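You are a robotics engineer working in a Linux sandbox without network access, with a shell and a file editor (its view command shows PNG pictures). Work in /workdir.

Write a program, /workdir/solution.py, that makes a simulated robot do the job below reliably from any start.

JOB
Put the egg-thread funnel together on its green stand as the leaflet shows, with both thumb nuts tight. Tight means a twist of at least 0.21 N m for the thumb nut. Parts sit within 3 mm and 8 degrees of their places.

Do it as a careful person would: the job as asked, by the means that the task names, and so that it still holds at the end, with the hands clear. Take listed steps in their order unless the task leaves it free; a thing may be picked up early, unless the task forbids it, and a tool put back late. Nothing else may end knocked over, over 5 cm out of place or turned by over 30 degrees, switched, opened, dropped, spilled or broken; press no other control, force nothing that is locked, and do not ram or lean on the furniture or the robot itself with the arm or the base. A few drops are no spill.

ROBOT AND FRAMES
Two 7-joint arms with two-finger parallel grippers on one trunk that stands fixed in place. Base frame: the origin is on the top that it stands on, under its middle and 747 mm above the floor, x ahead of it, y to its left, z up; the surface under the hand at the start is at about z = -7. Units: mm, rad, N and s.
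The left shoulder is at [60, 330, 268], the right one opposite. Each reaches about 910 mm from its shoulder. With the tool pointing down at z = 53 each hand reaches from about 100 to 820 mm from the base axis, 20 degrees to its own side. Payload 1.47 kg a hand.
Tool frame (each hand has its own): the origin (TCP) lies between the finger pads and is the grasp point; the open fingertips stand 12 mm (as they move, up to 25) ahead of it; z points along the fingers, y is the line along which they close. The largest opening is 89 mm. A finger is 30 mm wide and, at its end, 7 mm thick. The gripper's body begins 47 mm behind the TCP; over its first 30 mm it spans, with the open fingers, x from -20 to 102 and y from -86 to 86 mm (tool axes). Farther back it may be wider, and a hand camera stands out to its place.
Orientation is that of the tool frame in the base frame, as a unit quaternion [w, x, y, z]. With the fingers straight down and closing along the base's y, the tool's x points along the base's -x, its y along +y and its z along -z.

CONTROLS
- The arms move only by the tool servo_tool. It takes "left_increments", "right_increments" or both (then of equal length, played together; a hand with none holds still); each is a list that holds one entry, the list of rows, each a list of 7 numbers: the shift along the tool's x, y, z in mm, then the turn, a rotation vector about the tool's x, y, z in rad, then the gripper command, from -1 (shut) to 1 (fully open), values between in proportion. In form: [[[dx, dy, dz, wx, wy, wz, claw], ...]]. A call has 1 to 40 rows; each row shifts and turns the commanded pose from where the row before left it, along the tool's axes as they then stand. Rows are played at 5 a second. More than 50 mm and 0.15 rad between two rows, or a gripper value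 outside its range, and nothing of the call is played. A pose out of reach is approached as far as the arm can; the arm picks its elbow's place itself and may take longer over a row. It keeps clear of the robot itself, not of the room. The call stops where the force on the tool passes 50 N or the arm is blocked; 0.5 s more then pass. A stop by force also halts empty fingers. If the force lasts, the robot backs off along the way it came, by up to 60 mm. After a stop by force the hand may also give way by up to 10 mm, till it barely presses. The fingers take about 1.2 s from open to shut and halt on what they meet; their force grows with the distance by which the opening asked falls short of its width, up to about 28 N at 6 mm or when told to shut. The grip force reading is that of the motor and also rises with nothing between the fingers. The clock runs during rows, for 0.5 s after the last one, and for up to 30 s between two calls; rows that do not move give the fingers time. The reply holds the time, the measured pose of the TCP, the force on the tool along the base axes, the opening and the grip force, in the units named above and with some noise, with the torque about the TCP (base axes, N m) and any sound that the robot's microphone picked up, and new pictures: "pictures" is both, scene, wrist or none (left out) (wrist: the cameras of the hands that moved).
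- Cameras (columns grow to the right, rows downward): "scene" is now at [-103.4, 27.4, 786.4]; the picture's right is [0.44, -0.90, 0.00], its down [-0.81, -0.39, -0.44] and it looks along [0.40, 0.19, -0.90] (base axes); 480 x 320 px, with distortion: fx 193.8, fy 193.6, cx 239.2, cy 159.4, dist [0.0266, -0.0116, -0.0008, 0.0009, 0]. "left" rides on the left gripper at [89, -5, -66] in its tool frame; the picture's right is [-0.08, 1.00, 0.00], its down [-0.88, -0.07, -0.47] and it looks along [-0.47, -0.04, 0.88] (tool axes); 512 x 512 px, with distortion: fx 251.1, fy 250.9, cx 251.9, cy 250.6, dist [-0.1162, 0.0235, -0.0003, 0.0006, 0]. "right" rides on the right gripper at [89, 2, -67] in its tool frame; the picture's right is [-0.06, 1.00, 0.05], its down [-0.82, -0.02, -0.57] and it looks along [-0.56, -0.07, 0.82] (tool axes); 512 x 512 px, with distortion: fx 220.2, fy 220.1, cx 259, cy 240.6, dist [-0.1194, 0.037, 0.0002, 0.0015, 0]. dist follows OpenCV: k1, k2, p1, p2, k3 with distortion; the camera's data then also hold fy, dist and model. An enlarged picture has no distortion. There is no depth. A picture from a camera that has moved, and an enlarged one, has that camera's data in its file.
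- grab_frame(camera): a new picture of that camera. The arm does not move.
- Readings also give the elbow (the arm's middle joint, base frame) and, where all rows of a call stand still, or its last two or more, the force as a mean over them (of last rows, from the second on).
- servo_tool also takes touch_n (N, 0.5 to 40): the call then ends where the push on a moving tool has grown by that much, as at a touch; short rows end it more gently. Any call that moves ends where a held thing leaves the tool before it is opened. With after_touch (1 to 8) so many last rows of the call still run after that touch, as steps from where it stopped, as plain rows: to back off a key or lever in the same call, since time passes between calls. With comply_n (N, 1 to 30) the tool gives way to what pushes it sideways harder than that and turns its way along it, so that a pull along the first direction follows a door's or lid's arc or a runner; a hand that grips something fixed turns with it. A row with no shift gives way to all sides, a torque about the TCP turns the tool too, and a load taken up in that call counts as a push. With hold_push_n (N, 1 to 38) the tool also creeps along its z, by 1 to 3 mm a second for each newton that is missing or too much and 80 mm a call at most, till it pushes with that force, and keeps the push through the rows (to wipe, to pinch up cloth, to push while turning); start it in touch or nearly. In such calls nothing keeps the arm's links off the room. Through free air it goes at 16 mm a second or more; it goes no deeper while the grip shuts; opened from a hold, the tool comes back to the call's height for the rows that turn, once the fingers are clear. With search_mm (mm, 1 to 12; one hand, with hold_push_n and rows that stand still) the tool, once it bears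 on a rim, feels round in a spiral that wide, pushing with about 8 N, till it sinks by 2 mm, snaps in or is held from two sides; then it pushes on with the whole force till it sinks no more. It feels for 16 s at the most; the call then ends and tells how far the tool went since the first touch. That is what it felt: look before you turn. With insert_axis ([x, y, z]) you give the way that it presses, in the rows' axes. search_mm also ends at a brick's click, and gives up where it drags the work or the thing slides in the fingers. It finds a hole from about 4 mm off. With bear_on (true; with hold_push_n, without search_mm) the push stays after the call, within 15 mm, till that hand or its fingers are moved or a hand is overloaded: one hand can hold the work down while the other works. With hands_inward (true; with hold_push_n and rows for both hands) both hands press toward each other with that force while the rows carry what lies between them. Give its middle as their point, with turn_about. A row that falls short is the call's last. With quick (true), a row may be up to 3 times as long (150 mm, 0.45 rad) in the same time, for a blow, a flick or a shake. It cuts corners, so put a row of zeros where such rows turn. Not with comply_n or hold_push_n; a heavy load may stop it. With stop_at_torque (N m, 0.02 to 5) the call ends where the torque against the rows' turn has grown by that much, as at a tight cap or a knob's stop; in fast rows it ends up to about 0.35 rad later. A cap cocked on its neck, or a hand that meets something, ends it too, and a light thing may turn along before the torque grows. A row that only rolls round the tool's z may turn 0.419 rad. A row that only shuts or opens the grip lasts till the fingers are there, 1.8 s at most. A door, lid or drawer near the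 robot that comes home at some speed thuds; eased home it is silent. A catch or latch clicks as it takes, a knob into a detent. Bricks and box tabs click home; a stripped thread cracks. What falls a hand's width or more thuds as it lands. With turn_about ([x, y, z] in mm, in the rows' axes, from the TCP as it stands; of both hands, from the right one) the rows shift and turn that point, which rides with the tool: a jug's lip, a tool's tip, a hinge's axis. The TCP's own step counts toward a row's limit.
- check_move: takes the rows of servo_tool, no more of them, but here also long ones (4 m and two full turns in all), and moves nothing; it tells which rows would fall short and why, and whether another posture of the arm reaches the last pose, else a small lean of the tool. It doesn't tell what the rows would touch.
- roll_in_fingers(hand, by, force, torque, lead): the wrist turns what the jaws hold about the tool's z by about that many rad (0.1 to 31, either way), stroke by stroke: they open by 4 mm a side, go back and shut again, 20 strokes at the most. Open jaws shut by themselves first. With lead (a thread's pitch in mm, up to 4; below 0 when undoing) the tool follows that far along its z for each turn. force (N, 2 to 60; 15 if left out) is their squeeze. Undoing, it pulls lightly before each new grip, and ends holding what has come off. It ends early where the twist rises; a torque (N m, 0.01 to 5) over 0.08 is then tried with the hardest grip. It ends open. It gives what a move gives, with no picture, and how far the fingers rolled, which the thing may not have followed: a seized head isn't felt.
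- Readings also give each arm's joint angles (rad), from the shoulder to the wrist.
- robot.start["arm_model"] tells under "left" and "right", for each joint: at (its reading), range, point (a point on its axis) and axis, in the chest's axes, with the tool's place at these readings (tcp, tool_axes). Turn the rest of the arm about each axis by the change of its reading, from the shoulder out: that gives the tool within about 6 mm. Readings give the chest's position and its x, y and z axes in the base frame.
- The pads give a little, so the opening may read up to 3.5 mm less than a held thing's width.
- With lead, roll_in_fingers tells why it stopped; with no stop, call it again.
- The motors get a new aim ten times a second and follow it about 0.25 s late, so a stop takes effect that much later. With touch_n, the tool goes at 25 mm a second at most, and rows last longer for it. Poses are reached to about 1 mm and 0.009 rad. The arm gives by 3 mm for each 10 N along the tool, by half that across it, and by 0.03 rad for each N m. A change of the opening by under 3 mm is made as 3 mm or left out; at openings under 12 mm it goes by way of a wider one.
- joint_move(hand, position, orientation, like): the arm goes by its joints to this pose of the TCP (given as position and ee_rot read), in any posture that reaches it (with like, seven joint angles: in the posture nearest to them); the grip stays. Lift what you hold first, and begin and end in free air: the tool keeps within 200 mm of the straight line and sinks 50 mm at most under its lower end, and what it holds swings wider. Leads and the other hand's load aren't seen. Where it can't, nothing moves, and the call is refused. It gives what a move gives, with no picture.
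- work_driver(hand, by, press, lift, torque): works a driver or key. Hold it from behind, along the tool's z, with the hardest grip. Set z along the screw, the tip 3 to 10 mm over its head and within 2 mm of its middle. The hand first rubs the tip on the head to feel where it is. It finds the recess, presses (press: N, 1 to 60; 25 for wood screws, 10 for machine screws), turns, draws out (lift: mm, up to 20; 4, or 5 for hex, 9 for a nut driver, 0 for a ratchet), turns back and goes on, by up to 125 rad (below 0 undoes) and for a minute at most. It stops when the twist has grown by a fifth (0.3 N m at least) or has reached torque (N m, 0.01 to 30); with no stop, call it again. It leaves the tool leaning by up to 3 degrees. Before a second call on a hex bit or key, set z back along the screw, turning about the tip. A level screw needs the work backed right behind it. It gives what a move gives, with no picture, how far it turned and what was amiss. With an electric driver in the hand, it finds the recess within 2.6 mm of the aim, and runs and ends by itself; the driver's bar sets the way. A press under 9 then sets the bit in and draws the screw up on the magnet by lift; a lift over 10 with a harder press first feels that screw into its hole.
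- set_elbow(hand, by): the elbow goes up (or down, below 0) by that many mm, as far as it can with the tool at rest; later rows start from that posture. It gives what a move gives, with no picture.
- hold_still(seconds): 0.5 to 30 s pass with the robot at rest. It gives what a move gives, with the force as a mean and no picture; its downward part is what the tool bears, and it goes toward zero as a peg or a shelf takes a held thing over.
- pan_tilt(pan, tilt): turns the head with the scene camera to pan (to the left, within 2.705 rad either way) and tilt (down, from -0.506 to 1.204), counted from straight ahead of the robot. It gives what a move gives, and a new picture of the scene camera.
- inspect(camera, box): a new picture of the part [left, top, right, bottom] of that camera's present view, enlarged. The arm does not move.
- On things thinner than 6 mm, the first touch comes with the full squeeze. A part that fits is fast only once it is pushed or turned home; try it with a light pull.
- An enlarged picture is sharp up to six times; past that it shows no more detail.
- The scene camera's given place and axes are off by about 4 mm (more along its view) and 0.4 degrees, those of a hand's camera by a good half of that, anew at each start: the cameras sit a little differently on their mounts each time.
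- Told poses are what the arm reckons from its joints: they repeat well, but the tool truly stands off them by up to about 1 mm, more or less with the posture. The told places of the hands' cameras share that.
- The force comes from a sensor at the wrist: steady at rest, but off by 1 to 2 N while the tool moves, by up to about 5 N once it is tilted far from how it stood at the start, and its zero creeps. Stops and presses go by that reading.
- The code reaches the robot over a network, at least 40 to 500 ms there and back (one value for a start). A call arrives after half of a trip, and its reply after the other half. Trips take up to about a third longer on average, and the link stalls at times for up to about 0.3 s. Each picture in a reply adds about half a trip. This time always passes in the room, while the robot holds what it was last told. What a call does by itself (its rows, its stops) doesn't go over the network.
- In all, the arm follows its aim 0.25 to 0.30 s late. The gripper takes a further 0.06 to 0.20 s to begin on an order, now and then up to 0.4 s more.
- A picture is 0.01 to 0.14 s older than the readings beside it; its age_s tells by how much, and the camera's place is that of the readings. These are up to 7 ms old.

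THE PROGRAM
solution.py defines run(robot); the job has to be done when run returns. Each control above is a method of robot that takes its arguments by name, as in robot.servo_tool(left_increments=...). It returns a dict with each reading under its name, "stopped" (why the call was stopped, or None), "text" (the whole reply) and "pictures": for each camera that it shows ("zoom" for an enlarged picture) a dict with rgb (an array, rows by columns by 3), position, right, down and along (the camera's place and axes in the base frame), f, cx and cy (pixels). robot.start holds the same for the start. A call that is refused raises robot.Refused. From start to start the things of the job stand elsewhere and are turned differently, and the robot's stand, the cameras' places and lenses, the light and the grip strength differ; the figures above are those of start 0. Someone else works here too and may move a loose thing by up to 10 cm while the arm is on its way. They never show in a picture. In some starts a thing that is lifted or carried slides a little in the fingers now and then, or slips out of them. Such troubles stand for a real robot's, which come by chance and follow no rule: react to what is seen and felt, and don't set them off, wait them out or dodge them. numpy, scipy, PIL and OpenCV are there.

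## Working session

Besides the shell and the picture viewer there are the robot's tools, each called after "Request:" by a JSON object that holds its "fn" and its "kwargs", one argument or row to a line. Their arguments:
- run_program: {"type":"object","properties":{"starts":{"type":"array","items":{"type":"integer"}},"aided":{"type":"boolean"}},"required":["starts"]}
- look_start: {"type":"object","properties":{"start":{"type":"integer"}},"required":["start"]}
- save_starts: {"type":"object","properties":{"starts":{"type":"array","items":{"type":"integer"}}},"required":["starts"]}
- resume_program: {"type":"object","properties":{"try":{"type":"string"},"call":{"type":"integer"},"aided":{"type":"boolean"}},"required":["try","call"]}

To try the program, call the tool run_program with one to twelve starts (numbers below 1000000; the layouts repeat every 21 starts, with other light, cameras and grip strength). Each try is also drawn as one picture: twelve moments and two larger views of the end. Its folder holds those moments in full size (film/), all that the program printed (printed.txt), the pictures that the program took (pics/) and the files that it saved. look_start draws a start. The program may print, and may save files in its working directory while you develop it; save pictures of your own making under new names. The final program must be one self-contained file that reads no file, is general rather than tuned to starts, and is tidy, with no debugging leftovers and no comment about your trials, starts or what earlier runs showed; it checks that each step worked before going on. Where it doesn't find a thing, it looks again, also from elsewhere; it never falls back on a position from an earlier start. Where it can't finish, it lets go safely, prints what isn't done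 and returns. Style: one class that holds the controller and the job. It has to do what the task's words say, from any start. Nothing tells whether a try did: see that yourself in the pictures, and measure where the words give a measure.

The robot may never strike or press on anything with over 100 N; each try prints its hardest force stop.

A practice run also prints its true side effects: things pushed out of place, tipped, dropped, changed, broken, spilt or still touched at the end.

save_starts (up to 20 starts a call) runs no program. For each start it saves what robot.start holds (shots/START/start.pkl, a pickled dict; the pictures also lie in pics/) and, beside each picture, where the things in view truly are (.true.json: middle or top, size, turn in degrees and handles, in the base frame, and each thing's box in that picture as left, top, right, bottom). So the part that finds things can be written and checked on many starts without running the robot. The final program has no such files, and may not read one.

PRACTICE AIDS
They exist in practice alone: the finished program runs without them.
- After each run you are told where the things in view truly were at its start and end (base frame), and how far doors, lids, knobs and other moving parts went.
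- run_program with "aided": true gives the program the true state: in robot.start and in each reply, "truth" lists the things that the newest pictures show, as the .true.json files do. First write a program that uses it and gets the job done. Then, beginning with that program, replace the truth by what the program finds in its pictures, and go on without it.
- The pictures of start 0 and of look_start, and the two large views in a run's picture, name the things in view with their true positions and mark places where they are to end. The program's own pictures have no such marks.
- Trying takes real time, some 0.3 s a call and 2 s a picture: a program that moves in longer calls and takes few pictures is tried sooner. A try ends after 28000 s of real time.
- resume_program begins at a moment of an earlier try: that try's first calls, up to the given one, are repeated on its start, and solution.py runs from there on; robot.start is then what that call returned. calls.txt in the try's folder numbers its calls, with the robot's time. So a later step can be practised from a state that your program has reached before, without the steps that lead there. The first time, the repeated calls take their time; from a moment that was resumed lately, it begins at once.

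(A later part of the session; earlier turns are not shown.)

Request:
{"fn": "run_program", "kwargs": {
  "starts": [0,1,2,3,4,5,6,7,8,9],
  "aided": true
}}

```text
start 0: the program ran to its end; ended at 66 s after 42 calls; force stops 0; side effects: none; picture: runs/012_start0/film.png
truly, at the start (base frame, mm): drip pan middle [485.0, 44.0, 6.0], turned 91.0 degrees; spout plate middle [120.0, 567.0, 15.0], turned 67.0 degrees; gasket middle [198.0, 524.0, 13.0], turned 60.0 degrees; copper funnel middle [352.0, 483.0, 23.0], turned -101.0 degrees; brass spout middle [178.0, -290.0, -2.0], turned -12.0 degrees; brass spout middle [360.0, 169.0, -2.0], turned -36.0 degrees; brass spout middle [171.0, 258.0, -2.0], turned -179.0 degrees; brass spout middle [132.0, -88.0, -2.0], turned 157.0 degrees; brass spout middle [290.0, -239.0, -2.0], turned 72.0 degrees; yolk sieve middle [320.0, -44.0, 11.0], turned 102.0 degrees; funnel lid middle [450.0, -125.0, 9.0], turned 7.0 degrees; thumb nut middle [192.0, -197.0, 3.0], turned 90.0 degrees; thumb nut middle [50.0, -90.0, 3.0], turned -33.0 degrees; leaflet middle [638.0, 264.0, 125.0], turned -86.0 degrees; plate rest middle [159.0, 537.0, 2.0], turned -112.0 degrees; spout rack middle [171.0, -2.0, 11.0], turned -65.0 degrees
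truly, at the end (base frame, mm): drip pan middle [485.0, 44.0, 6.0], turned 91.0 degrees; spout plate middle [120.0, 567.0, 15.0], turned 67.0 degrees; gasket middle [198.0, 524.0, 13.0], turned 60.0 degrees; copper funnel middle [352.0, 483.0, 23.0], turned -101.0 degrees; brass spout middle [178.0, -290.0, -2.0], turned -12.0 degrees; brass spout middle [360.0, 169.0, -2.0], turned -36.0 degrees; brass spout middle [171.0, 258.0, -2.0], turned -179.0 degrees; brass spout middle [132.0, -88.0, -2.0], turned 157.0 degrees; brass spout middle [290.0, -239.0, -2.0], turned 72.0 degrees; yolk sieve middle [320.0, -44.0, 11.0], turned 102.0 degrees; funnel lid middle [450.0, -125.0, 9.0], turned 7.0 degrees; thumb nut middle [192.0, -197.0, 3.0], turned 90.0 degrees; thumb nut middle [50.0, -90.0, 3.0], turned -33.0 degrees; plate rest middle [159.0, 537.0, 2.0], turned -112.0 degrees
[330. 220.] [array([-1.6 , -0.85,  0.  ,  2.15,  0.  ,  1.84,  0.  ]), array([-1.6 , -0.85,  0.  ,  2.15,  0.  ,  1.84,  0.  ])]
jm right [ 386.97 -485.93  420.98] [-0.54 -0.34  0.1   1.83 -0.02  1.66 -1.21] dq 0.04 13.3
jm right [  54.18 -529.62  420.69] [-1.6  -0.85  0.    2.15  0.    1.84  0.  ] dq 0.06 15.6
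jm left [268.58 513.75 436.17] [-0.72 -0.43  0.    1.83  0.    1.93  2.72] dq 0.01 17.9
jm left [484.29 262.95 380.39] [ 0.16 -0.14  0.    1.75  0.    1.54  1.83] dq 0.03 20.1
jm left [247.26 664.08 411.42] [-1.06 -0.47  0.    2.03  0.    1.36  0.14] dq 0.03 23.1
jm left [524.   321.3  432.52] [ 0.02  0.01  0.    1.44  0.    1.69 -0.07] dq 0.09 26.1
jm left [162.18 170.13 417.35] [ 1.   -0.69  0.    2.05  0.    2.02  1.47] dq 0.07 29.7
jm left [330.38 393.67 404.11] [-0.26 -0.51  0.02  1.99  0.01  1.8   1.32] dq 0.01 32.2
jm left [102.75 691.57 382.94] [-1.45 -0.34  0.    1.93  0.    1.58  1.21] dq 0.00 34.5
jm left [-99.39 514.44 410.98] [-2.28 -0.62  0.    2.04  0.    1.84  0.89] dq 0.06 36.6
jm left [ 71.26 670.16 417.22] [-1.51 -0.36 -0.02  1.85 -0.01  1.72  0.78] dq 0.04 39.4
jm left [366.45 645.55 403.01] [-0.8  -0.1   0.    1.65  0.    1.59  0.65] dq 0.02 41.9
jm left [614.13 540.22 387.57] [-0.36  0.22  0.    1.39  0.    1.29  0.65] dq 0.01 43.4
jm left [354.65 157.43 379.11] [ 0.53 -0.44  0.    2.04  0.    1.55  2.02] dq 0.04 46.8
jm left [293.83 468.14 407.26] [-0.56 -0.65  0.01  2.09  0.01  1.7   1.  ] dq 0.01 49.1
jm left [ 54.2 529.8 420.7] [-1.6  -0.85  0.    2.15  0.    1.84  0.  ] dq 0.05 51.0
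jm right [ 265.81 -509.62  429.09] [-0.7  -0.78 -0.01  2.15 -0.01  1.58 -0.37] dq 0.01 54.0
jm right [ 398.64 -278.91  444.67] [ 0.15 -0.71  0.    2.15  0.    1.31 -0.78] dq 0.01 55.8
jm right [287.08 -75.27 341.41] [ 0.84 -0.6   0.    2.29  0.    1.29 -0.98] dq 0.01 57.7
jm right [ 215.01 -252.96  386.46] [ 0.46 -0.76  0.    2.18  0.    1.98  0.28] dq 0.02 60.4
jm right [ 552.71 -266.83  372.54] [0.13 0.03 0.   1.6  0.   1.46 2.55] dq 0.01 64.2
jm right [ 267.32 -325.01  404.76] [ 0.02 -0.46  0.    1.95  0.    2.12  2.66] dq 0.03 66.2
left over 9 73
16 views 17 things

start 1: the program ran to its end; ended at 76 s after 51 calls; force stops 0; side effects: none; picture: runs/012_start1/film.png
truly, at the start (base frame, mm): drip pan middle [277.0, -186.0, 9.0], turned -91.0 degrees; spout plate middle [207.0, 446.0, 18.0], turned 91.0 degrees; gasket middle [318.0, 419.0, 16.0], turned 98.0 degrees; copper funnel middle [473.0, 347.0, 26.0], turned -82.0 degrees; brass spout middle [376.0, 142.0, 1.0], turned -24.0 degrees; brass spout middle [448.0, -43.0, 1.0], turned 125.0 degrees; brass spout middle [421.0, 135.0, 1.0], turned -20.0 degrees; brass spout middle [438.0, -293.0, 1.0], turned -135.0 degrees; brass spout middle [171.0, -200.0, 21.0], turned 96.0 degrees; yolk sieve middle [351.0, -98.0, 14.0], turned -89.0 degrees; funnel lid middle [348.0, -252.0, 12.0], turned -103.0 degrees; thumb nut middle [252.0, -298.0, 6.0], turned -120.0 degrees; thumb nut middle [180.0, -331.0, 6.0], turned -28.0 degrees; funnel stand middle [266.0, 102.0, 55.0], turned -98.0 degrees; leaflet middle [614.0, -40.0, 128.0], turned -103.0 degrees; plate rest middle [271.0, 426.0, 5.0], turned -96.0 degrees
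truly, at the end (base frame, mm): drip pan middle [277.0, -186.0, 9.0], turned -91.0 degrees; spout plate middle [207.0, 446.0, 18.0], turned 91.0 degrees; copper funnel middle [473.0, 347.0, 26.0], turned -82.0 degrees; brass spout middle [376.0, 142.0, 1.0], turned -24.0 degrees; brass spout middle [448.0, -43.0, 1.0], turned 125.0 degrees; brass spout middle [421.0, 135.0, 1.0], turned -20.0 degrees; brass spout middle [438.0, -293.0, 1.0], turned -135.0 degrees; brass spout middle [171.0, -200.0, 21.0], turned 96.0 degrees; yolk sieve middle [351.0, -98.0, 14.0], turned -89.0 degrees; funnel lid middle [348.0, -252.0, 12.0], turned -103.0 degrees; thumb nut middle [252.0, -298.0, 6.0], turned -120.0 degrees; thumb nut middle [180.0, -331.0, 6.0], turned -28.0 degrees
83  1.34 -0.76  1.91 -2.62] dq 0.02 10.9
jm right [ 359.69 -586.08  425.52] [-1.34  0.11  0.91  1.39 -0.38  2.07 -1.31] dq 0.02 13.2
jm right [  54.19 -529.74  570.39] [-1.6  -0.53 -0.    1.44 -0.    2.22  0.  ] dq 0.03 15.5
jm right [  54.19 -529.74  420.38] [-1.6  -0.85  0.    2.15  0.    1.84  0.  ] dq 0.06 17.1
jm left [402.09 328.73 378.84] [ 0.69 -0.65 -0.5   2.13 -0.24  1.47 -1.26] dq 0.03 19.5
jm left [357.29 407.11 353.93] [-0.25 -0.7   0.    2.32  0.    1.38 -0.11] dq 0.01 21.6
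jm left [362.28 554.81 334.73] [-0.64 -0.53  0.    2.29  0.    1.16  0.52] dq 0.01 23.2
jm left [354.63 157.35 378.73] [ 0.53 -0.44  0.    2.04  0.    1.55  2.02] dq 0.04 26.1
jm left [179.71 161.02 364.53] [ 0.95 -0.67  0.    2.2   0.    1.88  2.63] dq 0.02 27.9
jm left [398.57 360.52 398.82] [-0.09 -0.92  0.    2.5   0.    0.98  0.25] dq 0.00 31.5
jm left [119.6  437.62 424.9 ] [-1.07 -0.95  0.    2.14  0.    2.09  1.99] dq 0.02 34.4
jm left [101.85 601.59 358.02] [-1.42 -1.06  0.    2.57  0.    1.22  0.94] dq 0.02 36.6
jm left [373.58 587.62 444.58] [-0.68 -0.44 -0.01  1.94 -0.01  1.33  1.55] dq 0.00 39.1
jm left [623.42 306.39 427.53] [0.04 0.17 0.   1.32 0.   1.43 2.15] dq 0.01 40.9
jm left [199.35 175.76 362.95] [ 0.84 -0.43  0.    2.06  0.    2.06  1.23] dq 0.05 43.7
jm left [251.11 406.8  389.27] [-0.41 -0.64  0.02  2.1   0.    1.95  0.6 ] dq 0.01 46.0
jm left [ 54.2  529.67 420.32] [-1.6  -0.85  0.    2.15  0.    1.84  0.  ] dq 0.05 48.0
jm right [ 270.1  -476.79  408.75] [-0.59 -0.65 -0.01  2.08 -0.01  1.77 -0.6 ] dq 0.03 50.3
jm right [ 351.98 -216.96  385.05] [ 0.37 -0.45  0.    2.    0.    1.69 -1.24] dq 0.01 52.1
jm right [ 389.88 -230.06  427.44] [ 0.29 -0.71  0.    2.19  0.    1.28  0.46] dq 0.00 55.0
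jm right [ 141.79 -244.    360.76] [ 0.81 -1.07  0.    2.39  0.    1.97  0.67] dq 0.04 56.8
jm right [ 209.97 -338.49  358.04] [-0.08 -1.06  0.01  2.41  0.01  1.84  0.92] dq 0.01 58.8
jm right [ 170.1  -473.73  357.62] [-0.92 -1.04  0.    2.43  0.    1.72  1.21] dq 0.00 60.5
jm right [ 341.66 -414.54  380.99] [-0.29 -1.09  0.    2.59  0.    1.09 -0.62] dq 0.01 63.6
jm right [ 243.17 -209.44  397.75] [ 0.58 -1.09  0.    2.4   0.    1.54 -0.55] dq 0.01 65.5
jm right [  74.8  -206.55  422.61] [ 1.45 -1.09  0.    2.22  0.    1.98 -0.48] dq 0.04 67.3
jm right [ 508.42 -167.81  465.51] [ 0.35 -0.01  0.    1.4   0.    1.63 -1.29] dq 0.04 70.2
jm right [ 107.39 -320.02  466.69] [ 0.21 -1.03  0.    2.    0.    2.34  1.83] dq 0.02 75.4
left over 7 43
19 views 17 things

start 2: the program ran to its end; ended at 70 s after 42 calls; force stops 0; side effects: none; picture: runs/012_start2/film.png
truly, at the start (base frame, mm): drip pan middle [423.0, 29.0, 10.0], turned 101.0 degrees; spout plate middle [237.0, 509.0, 19.0], turned 64.0 degrees; gasket middle [339.0, 480.0, 17.0], turned 78.0 degrees; copper funnel middle [487.0, 457.0, 27.0], turned -64.0 degrees; brass spout middle [514.0, 261.0, 2.0], turned 1.0 degrees; brass spout middle [403.0, 152.0, 2.0], turned -170.0 degrees; brass spout middle [186.0, -246.0, 2.0], turned 169.0 degrees; brass spout middle [115.0, -174.0, 2.0], turned 85.0 degrees; brass spout middle [482.0, -64.0, 2.0], turned 119.0 degrees; yolk sieve middle [448.0, -221.0, 15.0], turned -142.0 degrees; funnel lid middle [346.0, -45.0, 13.0], turned 79.0 degrees; thumb nut middle [221.0, -259.0, 7.0], turned -122.0 degrees; thumb nut middle [142.0, 92.0, 7.0], turned 168.0 degrees; funnel stand middle [304.0, 198.0, 56.0], turned -96.0 degrees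; spout rack middle [213.0, -107.0, 15.0], turned -45.0 degrees; plate rest middle [300.0, 489.0, 6.0], turned -105.0 degrees
truly, at the end (base frame, mm): drip pan middle [423.0, 29.0, 10.0], turned 101.0 degrees; spout plate middle [237.0, 509.0, 19.0], turned 64.0 degrees; gasket middle [339.0, 480.0, 17.0], turned 78.0 degrees; copper funnel middle [487.0, 457.0, 27.0], turned -64.0 degrees; brass spout middle [514.0, 261.0, 2.0], turned 1.0 degrees; brass spout middle [403.0, 152.0, 2.0], turned -170.0 degrees; brass spout middle [186.0, -246.0, 2.0], turned 169.0 degrees; brass spout middle [115.0, -174.0, 2.0], turned 85.0 degrees; brass spout middle [482.0, -64.0, 2.0], turned 119.0 degrees; yolk sieve middle [448.0, -221.0, 15.0], turned -142.0 degrees; funnel lid middle [346.0, -45.0, 13.0], turned 79.0 degrees; thumb nut middle [221.0, -259.0, 7.0], turned -122.0 degrees; thumb nut middle [142.0, 92.0, 7.0], turned 168.0 degrees
[390. 190.] [array([-1.6 , -0.85,  0.  ,  2.15,  0.  ,  1.84,  0.  ]), array([-1.6 , -0.85,  0.  ,  2.15,  0.  ,  1.84,  0.  ])]
jm right [ 330.25 -470.84  399.86] [-0.41 -0.55 -0.06  2.05 -0.01  1.64 -1.23] dq 0.02 12.0
jm right [  54.16 -529.81  420.29] [-1.6  -0.85  0.    2.15  0.    1.84  0.  ] dq 0.06 14.3
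jm left [357.34 407.1  353.77] [-0.25 -0.7   0.    2.32  0.    1.38 -0.11] dq 0.01 18.8
jm left [362.27 554.8  334.57] [-0.64 -0.53  0.    2.29  0.    1.16  0.52] dq 0.01 20.8
jm left [383.57 143.27 422.61] [ 0.52 -0.51  0.    2.02  0.    1.39 -0.33] dq 0.02 23.3
jm left [424.53 430.3  416.99] [-0.28 -0.49  0.01  2.03  0.    1.37 -0.1 ] dq 0.02 26.1
jm left [247.21 663.97 410.89] [-1.06 -0.47  0.    2.03  0.    1.36  0.14] dq 0.03 27.9
jm left [410.13 425.14 393.53] [-0.25 -0.46 -0.01  2.03 -0.01  1.46  1.09] dq 0.01 30.9
jm left [354.73 157.28 378.58] [ 0.53 -0.44  0.    2.04  0.    1.55  2.02] dq 0.04 32.9
jm left [629.81 518.37 333.66] [-0.32  0.28  0.    1.43  0.    1.26  0.08] dq 0.04 36.2
jm left [171.71 291.62 390.36] [ 0.33 -0.71  0.    2.16  0.    2.23  1.85] dq 0.00 39.4
jm left [263.36 457.87 382.67] [-0.56 -0.53  0.    2.05  0.    1.9   1.53] dq 0.00 41.6
jm left [102.66 691.41 382.4 ] [-1.45 -0.34  0.    1.93  0.    1.58  1.21] dq 0.01 44.3
jm left [ 54.13 529.67 420.17] [-1.6  -0.85  0.    2.15  0.    1.84  0.  ] dq 0.06 47.6
jm right [ 265.73 -510.94  429.04] [-0.7  -0.78 -0.01  2.15 -0.01  1.58 -0.37] dq 0.01 50.0
jm right [ 398.61 -279.12  444.26] [ 0.15 -0.71  0.    2.15  0.    1.31 -0.78] dq 0.01 52.0
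jm right [ 321.02 -200.06  356.3 ] [ 0.46 -0.45  0.    2.08  0.    1.71  1.9 ] dq 0.01 56.2
jm right [ 552.66 -267.04  372.12] [0.13 0.03 0.   1.6  0.   1.46 2.55] dq 0.10 58.2
jm right [ 152.53 -109.63  403.13] [ 1.17 -0.54  0.    2.    0.    1.93  0.58] dq 0.06 61.6
jm right [ 520.34 -282.19  439.07] [ 0.1  -0.11  0.    1.58  0.    1.53 -0.73] dq 0.04 64.5
jm right [ 344.34 -502.06  397.05] [-0.52 -0.42 -0.02  1.95 -0.    1.65  0.43] dq 0.01 67.1
jm right [ 137.06 -520.88  334.67] [-1.19 -0.73  0.    2.32  0.    1.78  1.58] dq 0.02 69.3
left over 13 69
16 views 17 things

start 3: the program ran to its end; ended at 76 s after 48 calls; force stops 0; side effects: none; picture: runs/012_start3/film.png
truly, at the start (base frame, mm): drip pan middle [406.0, 161.0, 8.0], turned 73.0 degrees; spout plate middle [271.0, 557.0, 17.0], turned 59.0 degrees; gasket middle [342.0, 500.0, 15.0], turned -124.0 degrees; copper funnel middle [485.0, 381.0, 25.0], turned -98.0 degrees; brass spout middle [386.0, -83.0, 1.0], turned 176.0 degrees; brass spout middle [329.0, -103.0, 1.0], turned -42.0 degrees; brass spout middle [335.0, -167.0, 1.0], turned 27.0 degrees; brass spout middle [65.0, -151.0, 1.0], turned -75.0 degrees; brass spout middle [451.0, 88.0, 1.0], turned 7.0 degrees; yolk sieve middle [280.0, -56.0, 13.0], turned 74.0 degrees; funnel lid middle [107.0, 96.0, 11.0], turned -104.0 degrees; thumb nut middle [95.0, -250.0, 5.0], turned -79.0 degrees; thumb nut middle [203.0, -257.0, 5.0], turned -49.0 degrees; leaflet middle [624.0, 140.0, 128.0], turned -98.0 degrees; funnel stand middle [282.0, 198.0, 54.0], turned -103.0 degrees; spout rack middle [186.0, -79.0, 13.0], turned -107.0 degrees
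truly, at the end (base frame, mm): drip pan middle [406.0, 161.0, 8.0], turned 73.0 degrees; spout plate middle [271.0, 557.0, 17.0], turned 59.0 degrees; gasket middle [342.0, 500.0, 15.0], turned -124.0 degrees; copper funnel middle [485.0, 381.0, 25.0], turned -98.0 degrees; brass spout middle [386.0, -83.0, 1.0], turned 176.0 degrees; brass spout middle [329.0, -103.0, 1.0], turned -42.0 degrees; brass spout middle [335.0, -167.0, 1.0], turned 27.0 degrees; brass spout middle [65.0, -151.0, 1.0], turned -75.0 degrees; brass spout middle [451.0, 88.0, 1.0], turned 7.0 degrees; yolk sieve middle [280.0, -56.0, 13.0], turned 74.0 degrees; funnel lid middle [107.0, 96.0, 11.0], turned -104.0 degrees; thumb nut middle [95.0, -250.0, 5.0], turned -79.0 degrees; thumb nut middle [203.0, -257.0, 5.0], turned -49.0 degrees
[370. 180.] [array([-1.6 , -0.85,  0.  ,  2.15,  0.  ,  1.84,  0.  ]), array([-1.6 , -0.85,  0.  ,  2.15,  0.  ,  1.84,  0.  ])]
jm right [ 365.09 -386.6   378.46] [ 0.15 -0.57 -0.24  2.11 -0.1   1.59 -1.62] dq 0.01 12.0
jm right [ 216.8  -531.66  404.31] [-0.73 -0.71 -0.12  2.13 -0.05  1.71 -0.81] dq 0.03 14.0
jm right [  54.16 -529.69  420.34] [-1.6  -0.85  0.    2.15  0.    1.84  0.  ] dq 0.05 15.9
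jm left [403.84 349.18 383.59] [ 0.67 -0.65 -0.52  2.11 -0.26  1.48 -1.31] dq 0.03 18.4
jm left [357.31 407.15 353.97] [-0.25 -0.7   0.    2.32  0.    1.38 -0.11] dq 0.01 20.7
jm left [398.58 360.55 398.83] [-0.09 -0.92  0.    2.5   0.    0.98  0.25] dq 0.01 22.4
jm left [354.67 157.36 378.77] [ 0.53 -0.44  0.    2.04  0.    1.55  2.02] dq 0.04 25.6
jm left [410.48 424.68 393.43] [-0.29 -0.46  0.02  2.03  0.01  1.46  1.07] dq 0.00 28.0
jm left [247.23 664.02 411.06] [-1.06 -0.47  0.    2.03  0.    1.36  0.14] dq 0.03 30.1
jm left [398.29 436.9  438.3 ] [-0.31 -0.46  0.    1.91  0.    1.56  1.36] dq 0.01 32.7
jm left [231.01 130.94 412.47] [ 0.86 -0.73  0.    2.14  0.    1.66  2.22] dq 0.07 35.4
jm left [358.89 421.82 402.67] [-0.33 -0.54  0.02  2.04  0.01  1.62  1.7 ] dq 0.01 37.9
jm left [102.71 691.48 382.58] [-1.45 -0.34  0.    1.93  0.    1.58  1.21] dq 0.02 40.2
jm left [366.41 645.48 402.62] [-0.8  -0.1   0.    1.65  0.    1.59  0.08] dq 0.04 42.7
jm left [629.77 518.42 333.74] [-0.32  0.28  0.    1.43  0.    1.26  0.08] dq 0.01 44.1
jm left [557.21 194.63 438.24] [0.27 0.1  0.   1.34 0.   1.59 0.37] dq 0.05 46.8
jm left [336.96 547.11 462.2 ] [-0.69 -0.37  0.03  1.74 -0.    1.72  0.18] dq 0.03 49.3
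jm left [ 54.18 529.7  420.4 ] [-1.6  -0.85  0.    2.15  0.    1.84  0.  ] dq 0.06 52.0
jm right [ 279.62 -495.71  421.15] [-0.62 -0.78 -0.01  2.17 -0.01  1.56  0.25] dq 0.02 54.5
jm right [ 389.88 -230.08  427.41] [ 0.29 -0.71  0.    2.19  0.    1.28  0.46] dq 0.00 56.6
jm right [ 343.64 -257.37  361.99] [ 0.25 -0.31  0.    1.94  0.    1.87  2.2 ] dq 0.00 59.8
jm right [ 141.79 -244.04  360.73] [ 0.81 -1.07  0.    2.39  0.    1.97  0.67] dq 0.04 62.7
jm right [ 372.99 -265.14  377.64] [ 0.2  -0.73  0.    2.3   0.    1.32 -2.39] dq 0.02 67.4
jm right [ 130.74 -155.38  367.6 ] [ 1.19 -0.77  0.    2.24  0.    1.89 -0.31] dq 0.03 70.9
jm right [130.75 -11.59 446.61] [ 1.35 -0.82  0.    2.25  0.    1.26  0.55] dq 0.05 73.1
jm right [ 444.16 -233.82  382.34] [ 0.25 -0.62  0.    2.32  0.    1.   -0.4 ] dq 0.01 75.7
left over 11 64
18 views 17 things

start 4: the program ran to its end; ended at 79 s after 42 calls; force stops 0; side effects: none; picture: runs/012_start4/film.png
truly, at the start (base frame, mm): drip pan middle [445.0, -166.0, 11.0], turned 18.0 degrees; spout plate middle [188.0, 524.0, 20.0], turned 83.0 degrees; gasket middle [282.0, 527.0, 18.0], turned 95.0 degrees; copper funnel middle [495.0, 442.0, 28.0], turned -118.0 degrees; brass spout middle [198.0, 345.0, 3.0], turned 29.0 degrees; brass spout middle [273.0, -267.0, 3.0], turned -102.0 degrees; brass spout middle [410.0, 213.0, 3.0], turned -80.0 degrees; brass spout middle [64.0, -172.0, 3.0], turned -98.0 degrees; brass spout middle [122.0, -216.0, 3.0], turned 97.0 degrees; yolk sieve middle [434.0, 52.0, 16.0], turned -109.0 degrees; funnel lid middle [312.0, -65.0, 14.0], turned -85.0 degrees; thumb nut middle [169.0, -44.0, 8.0], turned -155.0 degrees; thumb nut middle [334.0, -221.0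, 8.0], turned -131.0 degrees; funnel stand middle [298.0, 200.0, 57.0], turned -96.0 degrees; leaflet middle [686.0, 236.0, 130.0], turned -102.0 degrees; spout rack middle [233.0, -60.0, 16.0], turned -96.0 degrees
truly, at the end (base frame, mm): drip pan middle [445.0, -166.0, 11.0], turned 18.0 degrees; spout plate middle [188.0, 524.0, 20.0], turned 83.0 degrees; gasket middle [282.0, 527.0, 18.0], turned 95.0 degrees; copper funnel middle [495.0, 442.0, 28.0], turned -118.0 degrees; brass spout middle [198.0, 345.0, 3.0], turned 29.0 degrees; brass spout middle [273.0, -267.0, 3.0], turned -102.0 degrees; brass spout middle [410.0, 213.0, 3.0], turned -80.0 degrees; brass spout middle [64.0, -172.0, 3.0], turned -98.0 degrees; brass spout middle [122.0, -216.0, 3.0], turned 97.0 degrees; yolk sieve middle [434.0, 52.0, 16.0], turned -109.0 degrees; funnel lid middle [312.0, -65.0, 14.0], turned -85.0 degrees; thumb nut middle [169.0, -44.0, 8.0], turned -155.0 degrees; thumb nut middle [334.0, -221.0, 8.0], turned -131.0 degrees; spout rack middle [233.0, -60.0, 16.0], turned -96.0 degrees; funnel stand middle [298.0, 200.0, 57.0], turned -96.0 degrees
[380. 190.] [array([-1.6 , -0.85,  0.  ,  2.15,  0.  ,  1.84,  0.  ]), array([-1.6 , -0.85,  0.  ,  2.15,  0.  ,  1.84,  0.  ])]
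jm right [ 337.82 -468.49  399.16] [-0.46 -0.53 -0.01  2.04 -0.    1.63 -1.23] dq 0.02 13.6
jm right [  54.24 -529.83  420.21] [-1.6  -0.85  0.    2.15  0.    1.84  0.  ] dq 0.06 16.2
jm left [367.81 369.55 393.76] [ 0.62 -0.79 -0.46  2.16 -0.33  1.55 -1.28] dq 0.02 19.2
jm left [357.4  407.06 353.89] [-0.25 -0.7   0.    2.32  0.    1.38 -0.11] dq 0.01 21.6
jm left [362.36 554.76 334.69] [-0.64 -0.53  0.    2.29  0.    1.16  0.52] dq 0.01 24.1
jm left [354.79 157.27 378.68] [ 0.53 -0.44  0.    2.04  0.    1.55  2.02] dq 0.04 27.5
jm left [629.9  518.34 333.71] [-0.32  0.28  0.    1.43  0.    1.26  0.08] dq 0.04 31.5
jm left [366.52 645.41 402.54] [-0.8  -0.1   0.    1.65  0.    1.59  0.07] dq 0.01 33.8
jm left [102.79 691.39 382.49] [-1.45 -0.34  0.    1.93  0.    1.58  1.21] dq 0.01 36.2
jm left [335.79 399.98 375.99] [-0.25 -0.5   0.    2.06  0.    1.73  1.92] dq 0.01 39.3
jm left [179.87 160.9  364.46] [ 0.95 -0.67  0.    2.2   0.    1.88  2.63] dq 0.03 41.8
jm left [484.41 262.81 379.93] [ 0.16 -0.14  0.    1.75  0.    1.54  1.83] dq 0.00 44.6
jm left [256.93 694.26 443.71] [-1.08 -0.23  0.    1.69  0.    1.59  0.45] dq 0.01 48.0
jm left [ 54.26 529.62 420.26] [-1.6  -0.85  0.    2.15  0.    1.84  0.  ] dq 0.06 50.6
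jm right [ 279.68 -496.49  420.69] [-0.62 -0.78 -0.01  2.17 -0.01  1.56  0.25] dq 0.02 53.3
jm right [ 389.99 -230.2   427.28] [ 0.29 -0.71  0.    2.19  0.    1.28  0.46] dq 0.00 55.6
jm right [ 343.78 -257.49  361.85] [ 0.25 -0.31  0.    1.94  0.    1.87  2.2 ] dq 0.01 59.2
jm right [ 179.66 -135.23  389.45] [ 1.02 -1.08  0.    2.43  0.    1.5  -0.74] dq 0.01 64.3
jm right [ 611.61 -258.03  384.09] [ 0.13 -0.09  0.    1.87  0.    0.89 -1.51] dq 0.01 67.9
jm right [ 121.68 -394.24  414.15] [-0.81 -1.02  0.    2.19  0.    2.17  1.21] dq 0.01 73.6
jm right [ 336.42 -313.2   415.16] [ 0.06 -0.63  0.    2.06  0.    1.7   0.57] dq 0.01 76.3
jm right [333.16  39.08 378.11] [ 0.93 -0.24  0.    1.93  0.    1.23 -0.07] dq 0.03 78.5
left over 7 79
16 views 17 things

start 5: the program ran to its end; ended at 78 s after 45 calls; force stops 0; side effects: none; picture: runs/012_start5/film.png
truly, at the start (base frame, mm): drip pan middle [352.0, -204.0, 4.0], turned 78.0 degrees; gasket middle [215.0, 526.0, 11.0], turned 91.0 degrees; copper funnel middle [409.0, 485.0, 21.0], turned -78.0 degrees; brass spout middle [376.0, 251.0, -3.0], turned 117.0 degrees; brass spout middle [527.0, -64.0, -3.0], turned -47.0 degrees; brass spout middle [138.0, 133.0, -3.0], turned -54.0 degrees; brass spout middle [375.0, 209.0, -3.0], turned 89.0 degrees; brass spout middle [536.0, 22.0, -3.0], turned -142.0 degrees; yolk sieve middle [405.0, 30.0, 9.0], turned -66.0 degrees; funnel lid middle [334.0, -5.0, 7.0], turned 105.0 degrees; thumb nut middle [127.0, -38.0, 1.0], turned -134.0 degrees; thumb nut middle [419.0, 161.0, 1.0], turned -73.0 degrees; leaflet middle [630.0, 312.0, 124.0], turned -83.0 degrees; spout rack middle [248.0, -38.0, 9.0], turned -86.0 degrees; funnel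 stand middle [263.0, 229.0, 50.0], turned -86.0 degrees; plate rest middle [173.0, 524.0, 0.0], turned -84.0 degrees
truly, at the end (base frame, mm): drip pan middle [352.0, -204.0, 4.0], turned 78.0 degrees; spout plate middle [110.0, 529.0, 13.0], turned 82.0 degrees; gasket middle [215.0, 526.0, 11.0], turned 91.0 degrees; copper funnel middle [409.0, 485.0, 21.0], turned -78.0 degrees; brass spout middle [376.0, 251.0, -3.0], turned 117.0 degrees; brass spout middle [527.0, -64.0, -3.0], turned -47.0 degrees; brass spout middle [138.0, 133.0, -3.0], turned -54.0 degrees; brass spout middle [375.0, 209.0, -3.0], turned 89.0 degrees; brass spout middle [536.0, 22.0, -3.0], turned -142.0 degrees; yolk sieve middle [405.0, 30.0, 9.0], turned -66.0 degrees; funnel lid middle [334.0, -5.0, 7.0], turned 105.0 degrees; thumb nut middle [127.0, -38.0, 1.0], turned -134.0 degrees; thumb nut middle [419.0, 161.0, 1.0], turned -73.0 degrees
[350. 220.] [array([-1.6 , -0.85,  0.  ,  2.15,  0.  ,  1.84,  0.  ]), array([-1.6 , -0.85,  0.  ,  2.15,  0.  ,  1.84,  0.  ])]
jm right [ 422.29 -506.42  444.7 ] [-0.58 -0.17  0.17  1.6  -0.08  1.73 -1.21] dq 0.03 13.3
jm right [  54.16 -529.69  420.35] [-1.6  -0.85  0.    2.15  0.    1.84  0.  ] dq 0.05 15.7
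jm left [268.52 513.7  435.81] [-0.72 -0.43  0.    1.83  0.    1.93  2.72] dq 0.01 18.3
jm left [411.98 482.73 353.55] [-0.41 -0.25  0.    1.93  0.    1.54  2.09] dq 0.01 21.1
jm left [484.29 262.95 380.01] [ 0.16 -0.14  0.    1.75  0.    1.54  1.83] dq 0.03 23.2
jm left [247.18 664.04 411.06] [-1.06 -0.47  0.    2.03  0.    1.36  0.14] dq 0.03 26.6
jm left [356.   346.5  382.18] [-0.04 -0.57 -0.01  2.11 -0.01  1.62  1.39] dq 0.02 29.2
jm left [179.79 161.02 364.56] [ 0.95 -0.67  0.    2.2   0.    1.88  2.63] dq 0.02 31.6
jm left [ 83.96 305.21 379.17] [ 0.8  -1.07  0.    2.32  0.    2.32  2.02] dq 0.08 33.7
jm left [157.56 354.72 392.13] [-0.28 -0.92  0.02  2.23 -0.    2.16  1.59] dq 0.03 36.2
jm left [110.83 493.13 403.01] [-1.28 -0.77  0.01  2.14 -0.    2.    1.24] dq 0.02 38.2
jm left [-99.45 514.29 410.63] [-2.28 -0.62  0.    2.04  0.    1.84  0.89] dq 0.06 40.2
jm left [207.61 722.92 418.14] [-1.19 -0.29 -0.02  1.84 -0.01  1.44  0.22] dq 0.04 42.8
jm left [639.1  416.83 408.47] [-0.15  0.04  0.    1.63  0.    1.04 -0.47] dq 0.16 44.9
jm left [432.41 671.02 393.22] [-0.74 -0.06  0.    1.69  0.    1.31 -2.08] dq 0.17 48.2
jm left [354.7  157.4  378.76] [ 0.53 -0.44  0.    2.04  0.    1.55  2.02] dq 0.05 54.0
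jm left [293.6  467.44 405.95] [-0.56 -0.65  0.02  2.09  0.01  1.7   1.  ] dq 0.01 56.6
jm left [ 54.13 529.71 420.36] [-1.6  -0.85  0.    2.15  0.    1.84  0.  ] dq 0.05 58.6
jm right [ 207.34 -449.89  403.71] [-0.66 -0.86 -0.01  2.2  -0.01  1.86  1.36] dq 0.01 62.4
jm right [ 235.24 -288.87  387.69] [ 0.23 -0.87  0.    2.24  0.    1.87  2.68] dq 0.06 64.8
jm right [ 389.87 -230.1   427.44] [ 0.29 -0.71  0.    2.19  0.    1.28  0.46] dq 0.00 68.5
jm right [ 552.67 -266.95  372.19] [0.13 0.03 0.   1.6  0.   1.46 2.55] dq 0.01 72.4
jm right [ 183.7  -195.87  453.04] [ 0.83 -0.67  0.    1.92  0.    2.1   0.94] dq 0.03 75.5
jm right [ 146.2  -294.95  433.2 ] [ 0.39 -0.99  0.    2.12  0.    2.19  0.65] dq 0.03 77.6
left over 6 72
17 views 17 things

start 6: the program ran to its end; ended at 81 s after 45 calls; force stops 0; side effects: none; picture: runs/012_start6/film.png
truly, at the start (base frame, mm): drip pan middle [423.0, -44.0, 7.0], turned -166.0 degrees; spout plate middle [221.0, 320.0, 16.0], turned -96.0 degrees; gasket middle [295.0, 306.0, 14.0], turned -95.0 degrees; copper funnel middle [509.0, 238.0, 24.0], turned -21.0 degrees; brass spout middle [304.0, -546.0, 0.0], turned 71.0 degrees; brass spout middle [-2.0, -234.0, 0.0], turned 158.0 degrees; brass spout middle [273.0, -216.0, 0.0], turned 86.0 degrees; brass spout middle [103.0, 19.0, 0.0], turned 63.0 degrees; brass spout middle [9.0, -92.0, 0.0], turned 62.0 degrees; yolk sieve middle [505.0, -385.0, 12.0], turned 152.0 degrees; funnel lid middle [363.0, -261.0, 10.0], turned 74.0 degrees; thumb nut middle [443.0, -279.0, 4.0], turned -27.0 degrees; thumb nut middle [231.0, -453.0, 4.0], turned -147.0 degrees; funnel stand middle [272.0, -14.0, 54.0], turned -98.0 degrees; leaflet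 middle [629.0, -82.0, 127.0], turned -100.0 degrees; spout rack middle [216.0, -295.0, 12.0], turned -55.0 degrees
truly, at the end (base frame, mm): drip pan middle [423.0, -44.0, 7.0], turned -166.0 degrees; spout plate middle [221.0, 320.0, 16.0], turned -96.0 degrees; gasket middle [295.0, 306.0, 14.0], turned -95.0 degrees; copper funnel middle [509.0, 238.0, 24.0], turned -21.0 degrees; brass spout middle [-2.0, -234.0, 0.0], turned 158.0 degrees; brass spout middle [273.0, -216.0, 0.0], turned 86.0 degrees; brass spout middle [103.0, 19.0, 0.0], turned 63.0 degrees; brass spout middle [9.0, -92.0, 0.0], turned 62.0 degrees; yolk sieve middle [505.0, -385.0, 12.0], turned 152.0 degrees; funnel lid middle [363.0, -261.0, 10.0], turned 74.0 degrees; thumb nut middle [443.0, -279.0, 4.0], turned -27.0 degrees; thumb nut middle [231.0, -453.0, 4.0], turned -147.0 degrees; spout rack middle [216.0, -295.0, 12.0], turned -55.0 degrees
[340. -40.] [array([-0.8 , -0.85,  0.  ,  2.15,  0.  ,  1.84,  0.  ]), array([-1.6 , -0.85,  0.  ,  2.15,  0.  ,  1.84,  0.  ])]
jm right [  54.2  -529.82  420.33] [-1.6  -0.85  0.    2.15  0.    1.84  0.  ] dq 0.06 13.6
jm left [433.27 123.54 338.42] [ 0.5  -0.1   0.    1.82  0.    1.51 -1.3 ] dq 0.09 16.3
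jm left [262.23 418.6  382.02] [-0.41 -0.67  0.    2.15  0.    1.85 -2.64] dq 0.06 19.2
jm left [398.52 360.39 398.8 ] [-0.09 -0.92  0.    2.5   0.    0.98  0.25] dq 0.00 23.8
jm left [199.99 215.28 404.79] [ 0.69 -0.95  0.    2.24  0.    1.83  0.04] dq 0.02 26.1
jm left [354.62 157.23 378.75] [ 0.53 -0.44  0.    2.04  0.    1.55  2.02] dq 0.04 29.8
jm left [539.98 349.16 398.82] [-0.04 -0.07  0.    1.66  0.    1.43 -2.26] dq 0.05 36.1
jm left [199.22 473.19 420.34] [-0.8  -0.85  0.    2.15  0.    1.84  0.  ] dq 0.02 40.0
jm left [165.9  500.16 432.38] [-1.01 -0.95  0.    2.19  0.    1.76  1.01] dq 0.01 42.1
jm left [199.22 473.19 420.34] [-0.8  -0.85  0.    2.15  0.    1.84  0.  ] dq 0.03 44.6
jm right [ 254.99 -402.52  395.64] [-0.36 -0.9   0.    2.26  0.    1.74 -2.68] dq 0.06 49.2
jm right [ 351.96 -217.04  385.  ] [ 0.37 -0.45  0.    2.    0.    1.69 -1.24] dq 0.00 52.2
jm right [ 449.13 -351.27  373.67] [-0.05 -0.51  0.    2.19  0.    1.2  -0.43] dq 0.01 54.5
jm right [ 269.76 -532.69  379.13] [-0.76 -0.76 -0.    2.29 -0.    1.44  0.07] dq 0.02 56.7
jm right [  77.86 -524.7   370.11] [-1.48 -1.01  0.    2.38  0.    1.69  0.57] dq 0.03 58.6
jm right [ 270.54 -382.44  402.2 ] [-0.23 -0.81 -0.01  2.19 -0.01  1.78 -0.24] dq 0.01 61.4
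jm right [ 193.37 -124.97  426.61] [ 0.99 -0.61  0.    1.99  0.    1.88 -1.07] dq 0.02 63.7
jm right [ 444.17 -233.86  382.38] [ 0.25 -0.62  0.    2.32  0.    1.   -0.4 ] dq 0.00 66.1
jm right [244.46 -67.34 392.32] [ 0.96 -0.72  0.    2.26  0.    1.35  1.05] dq 0.02 69.1
jm right [ 36.06 -97.4  406.17] [ 1.67 -0.82  0.    2.2   0.    1.7   2.5 ] dq 0.10 71.6
jm right [ 310.79 -169.5   377.6 ] [ 0.53 -0.76  0.02  2.3   0.02  1.41  2.11] dq 0.03 74.1
jm right [ 366.   -503.11  348.81] [-0.51 -0.7   0.    2.4   0.    1.12  1.79] dq 0.01 76.3
jm right [ 137.95 -404.33  399.57] [-0.76 -0.92  0.    2.21  0.    2.15 -0.32] dq 0.03 80.0
left over 9 44
18 views 17 things

start 7: the program ran to its end; ended at 71 s after 41 calls; force stops 0; side effects: none; picture: runs/012_start7/film.png
truly, at the start (base frame, mm): drip pan middle [327.0, -79.0, 8.0], turned 84.0 degrees; spout plate middle [99.0, 532.0, 17.0], turned 103.0 degrees; gasket middle [204.0, 549.0, 15.0], turned 96.0 degrees; copper funnel middle [397.0, 562.0, 25.0], turned -82.0 degrees; brass spout middle [176.0, -83.0, 0.0], turned -68.0 degrees; brass spout middle [173.0, -141.0, 0.0], turned 159.0 degrees; brass spout middle [490.0, -112.0, 0.0], turned -167.0 degrees; brass spout middle [153.0, 214.0, 0.0], turned 7.0 degrees; yolk sieve middle [425.0, 149.0, 13.0], turned -98.0 degrees; funnel lid middle [405.0, -116.0, 11.0], turned -93.0 degrees; thumb nut middle [558.0, -46.0, 5.0], turned 52.0 degrees; thumb nut middle [93.0, -132.0, 5.0], turned 168.0 degrees; leaflet middle [600.0, 268.0, 127.0], turned -83.0 degrees; spout rack middle [249.0, -42.0, 13.0], turned -91.0 degrees; funnel stand middle [256.0, 231.0, 54.0], turned -86.0 degrees; plate rest middle [158.0, 540.0,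 4.0], turned -82.0 degrees
truly, at the end (base frame, mm): drip pan middle [327.0, -79.0, 8.0], turned 84.0 degrees; spout plate middle [99.0, 532.0, 17.0], turned 103.0 degrees; gasket middle [204.0, 549.0, 15.0], turned 96.0 degrees; copper funnel middle [397.0, 562.0, 25.0], turned -82.0 degrees; brass spout middle [176.0, -83.0, 0.0], turned -68.0 degrees; brass spout middle [173.0, -141.0, 0.0], turned 159.0 degrees; brass spout middle [73.0, 15.0, 0.0], turned -180.0 degrees; brass spout middle [490.0, -112.0, 0.0], turned -167.0 degrees; yolk sieve middle [425.0, 149.0, 13.0], turned -98.0 degrees; funnel lid middle [405.0, -116.0, 11.0], turned -93.0 degrees; thumb nut middle [558.0, -46.0, 5.0], turned 52.0 degrees; thumb nut middle [93.0, -132.0, 5.0], turned 168.0 degrees; spout rack middle [249.0, -42.0, 13.0], turned -91.0 degrees; plate rest middle [158.0, 540.0, 4.0], turned -82.0 degrees
[350. 250.] [array([-1.6 , -0.85,  0.  ,  2.15,  0.  ,  1.84,  0.  ]), array([-1.6 , -0.85,  0.  ,  2.15,  0.  ,  1.84,  0.  ])]
jm right [ 397.28 -483.01  425.34] [-0.5  -0.31  0.08  1.79 -0.02  1.67 -1.19] dq 0.02 15.0
jm right [  54.3  -529.69  420.29] [-1.6  -0.85  0.    2.15  0.    1.84  0.  ] dq 0.06 18.1
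jm left [268.68 513.65 435.69] [-0.72 -0.43  0.    1.83  0.    1.93  2.72] dq 0.01 20.3
jm left [484.39 262.85 379.88] [ 0.16 -0.14  0.    1.75  0.    1.54  1.83] dq 0.01 22.7
jm left [247.37 664.   410.92] [-1.06 -0.47  0.    2.03  0.    1.36  0.14] dq 0.03 26.0
jm left [524.09 321.2  432.  ] [ 0.02  0.01  0.    1.44  0.    1.69 -0.07] dq 0.10 28.6
jm left [162.28 170.03 416.89] [ 1.   -0.69  0.    2.05  0.    2.02  1.47] dq 0.07 31.7
jm left [330.34 393.56 402.96] [-0.26 -0.51  0.02  1.99  0.01  1.8   1.32] dq 0.01 34.5
jm left [102.85 691.48 382.44] [-1.45 -0.34  0.    1.93  0.    1.58  1.21] dq 0.01 36.8
jm left [629.91 518.36 333.63] [-0.32  0.28  0.    1.43  0.    1.26  0.08] dq 0.00 40.3
jm left [256.29 112.11 400.87] [ 0.84 -0.12  0.    1.66  0.    2.15  1.38] dq 0.07 44.1
jm left [314.2  345.05 419.19] [-0.11 -0.41  0.04  1.85  0.    2.03  0.35] dq 0.00 46.8
jm left [185.41 509.42 425.26] [-0.99 -0.69  0.02  2.04  0.    1.9  -0.67] dq 0.02 49.0
jm left [  4.85 511.34 421.13] [-1.87 -0.98  0.    2.23  0.    1.78 -1.69] dq 0.10 51.0
jm left [ 54.3  529.72 420.24] [-1.6  -0.85  0.    2.15  0.    1.84  0.  ] dq 0.05 54.2
jm right [ 253.71 -483.26  398.57] [-0.65 -0.58 -0.01  2.04 -0.01  1.86  1.12] dq 0.00 57.0
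jm right [ 343.75 -257.33  361.94] [ 0.25 -0.31  0.    1.94  0.    1.87  2.2 ] dq 0.01 59.3
jm right [ 552.73 -266.89  372.15] [0.13 0.03 0.   1.6  0.   1.46 2.55] dq 0.01 61.2
jm right [ 235.34 -288.84  387.63] [ 0.23 -0.87  0.    2.24  0.    1.87  2.68] dq 0.06 63.7
jm right [ 444.24 -233.79  382.32] [ 0.25 -0.62  0.    2.32  0.    1.   -0.4 ] dq 0.01 68.5
jm right [ 179.59 -135.13  389.54] [ 1.02 -1.08  0.    2.43  0.    1.5  -0.74] dq 0.01 70.8
left over 11 44
16 views 17 things

start 8: the program ran to its end; ended at 65 s after 44 calls; force stops 0; side effects: none; picture: runs/012_start8/film.png
truly, at the start (base frame, mm): drip pan middle [300.0, -143.0, 5.0], turned -100.0 degrees; spout plate middle [209.0, 476.0, 14.0], turned -138.0 degrees; gasket middle [277.0, 413.0, 12.0], turned -140.0 degrees; copper funnel middle [481.0, 422.0, 22.0], turned -103.0 degrees; brass spout middle [473.0, 155.0, -3.0], turned 46.0 degrees; brass spout middle [402.0, -227.0, -3.0], turned -170.0 degrees; brass spout middle [57.0, -227.0, -3.0], turned -108.0 degrees; brass spout middle [135.0, -50.0, -3.0], turned 80.0 degrees; brass spout middle [494.0, -5.0, -3.0], turned -135.0 degrees; yolk sieve middle [397.0, -67.0, 10.0], turned -81.0 degrees; funnel lid middle [423.0, -368.0, 8.0], turned 1.0 degrees; thumb nut middle [517.0, -222.0, 2.0], turned 31.0 degrees; thumb nut middle [463.0, -166.0, 2.0], turned 153.0 degrees; funnel stand middle [292.0, 104.0, 51.0], turned -100.0 degrees; leaflet middle [655.0, 51.0, 124.0], turned -103.0 degrees; spout rack middle [211.0, -151.0, 18.0], turned -100.0 degrees
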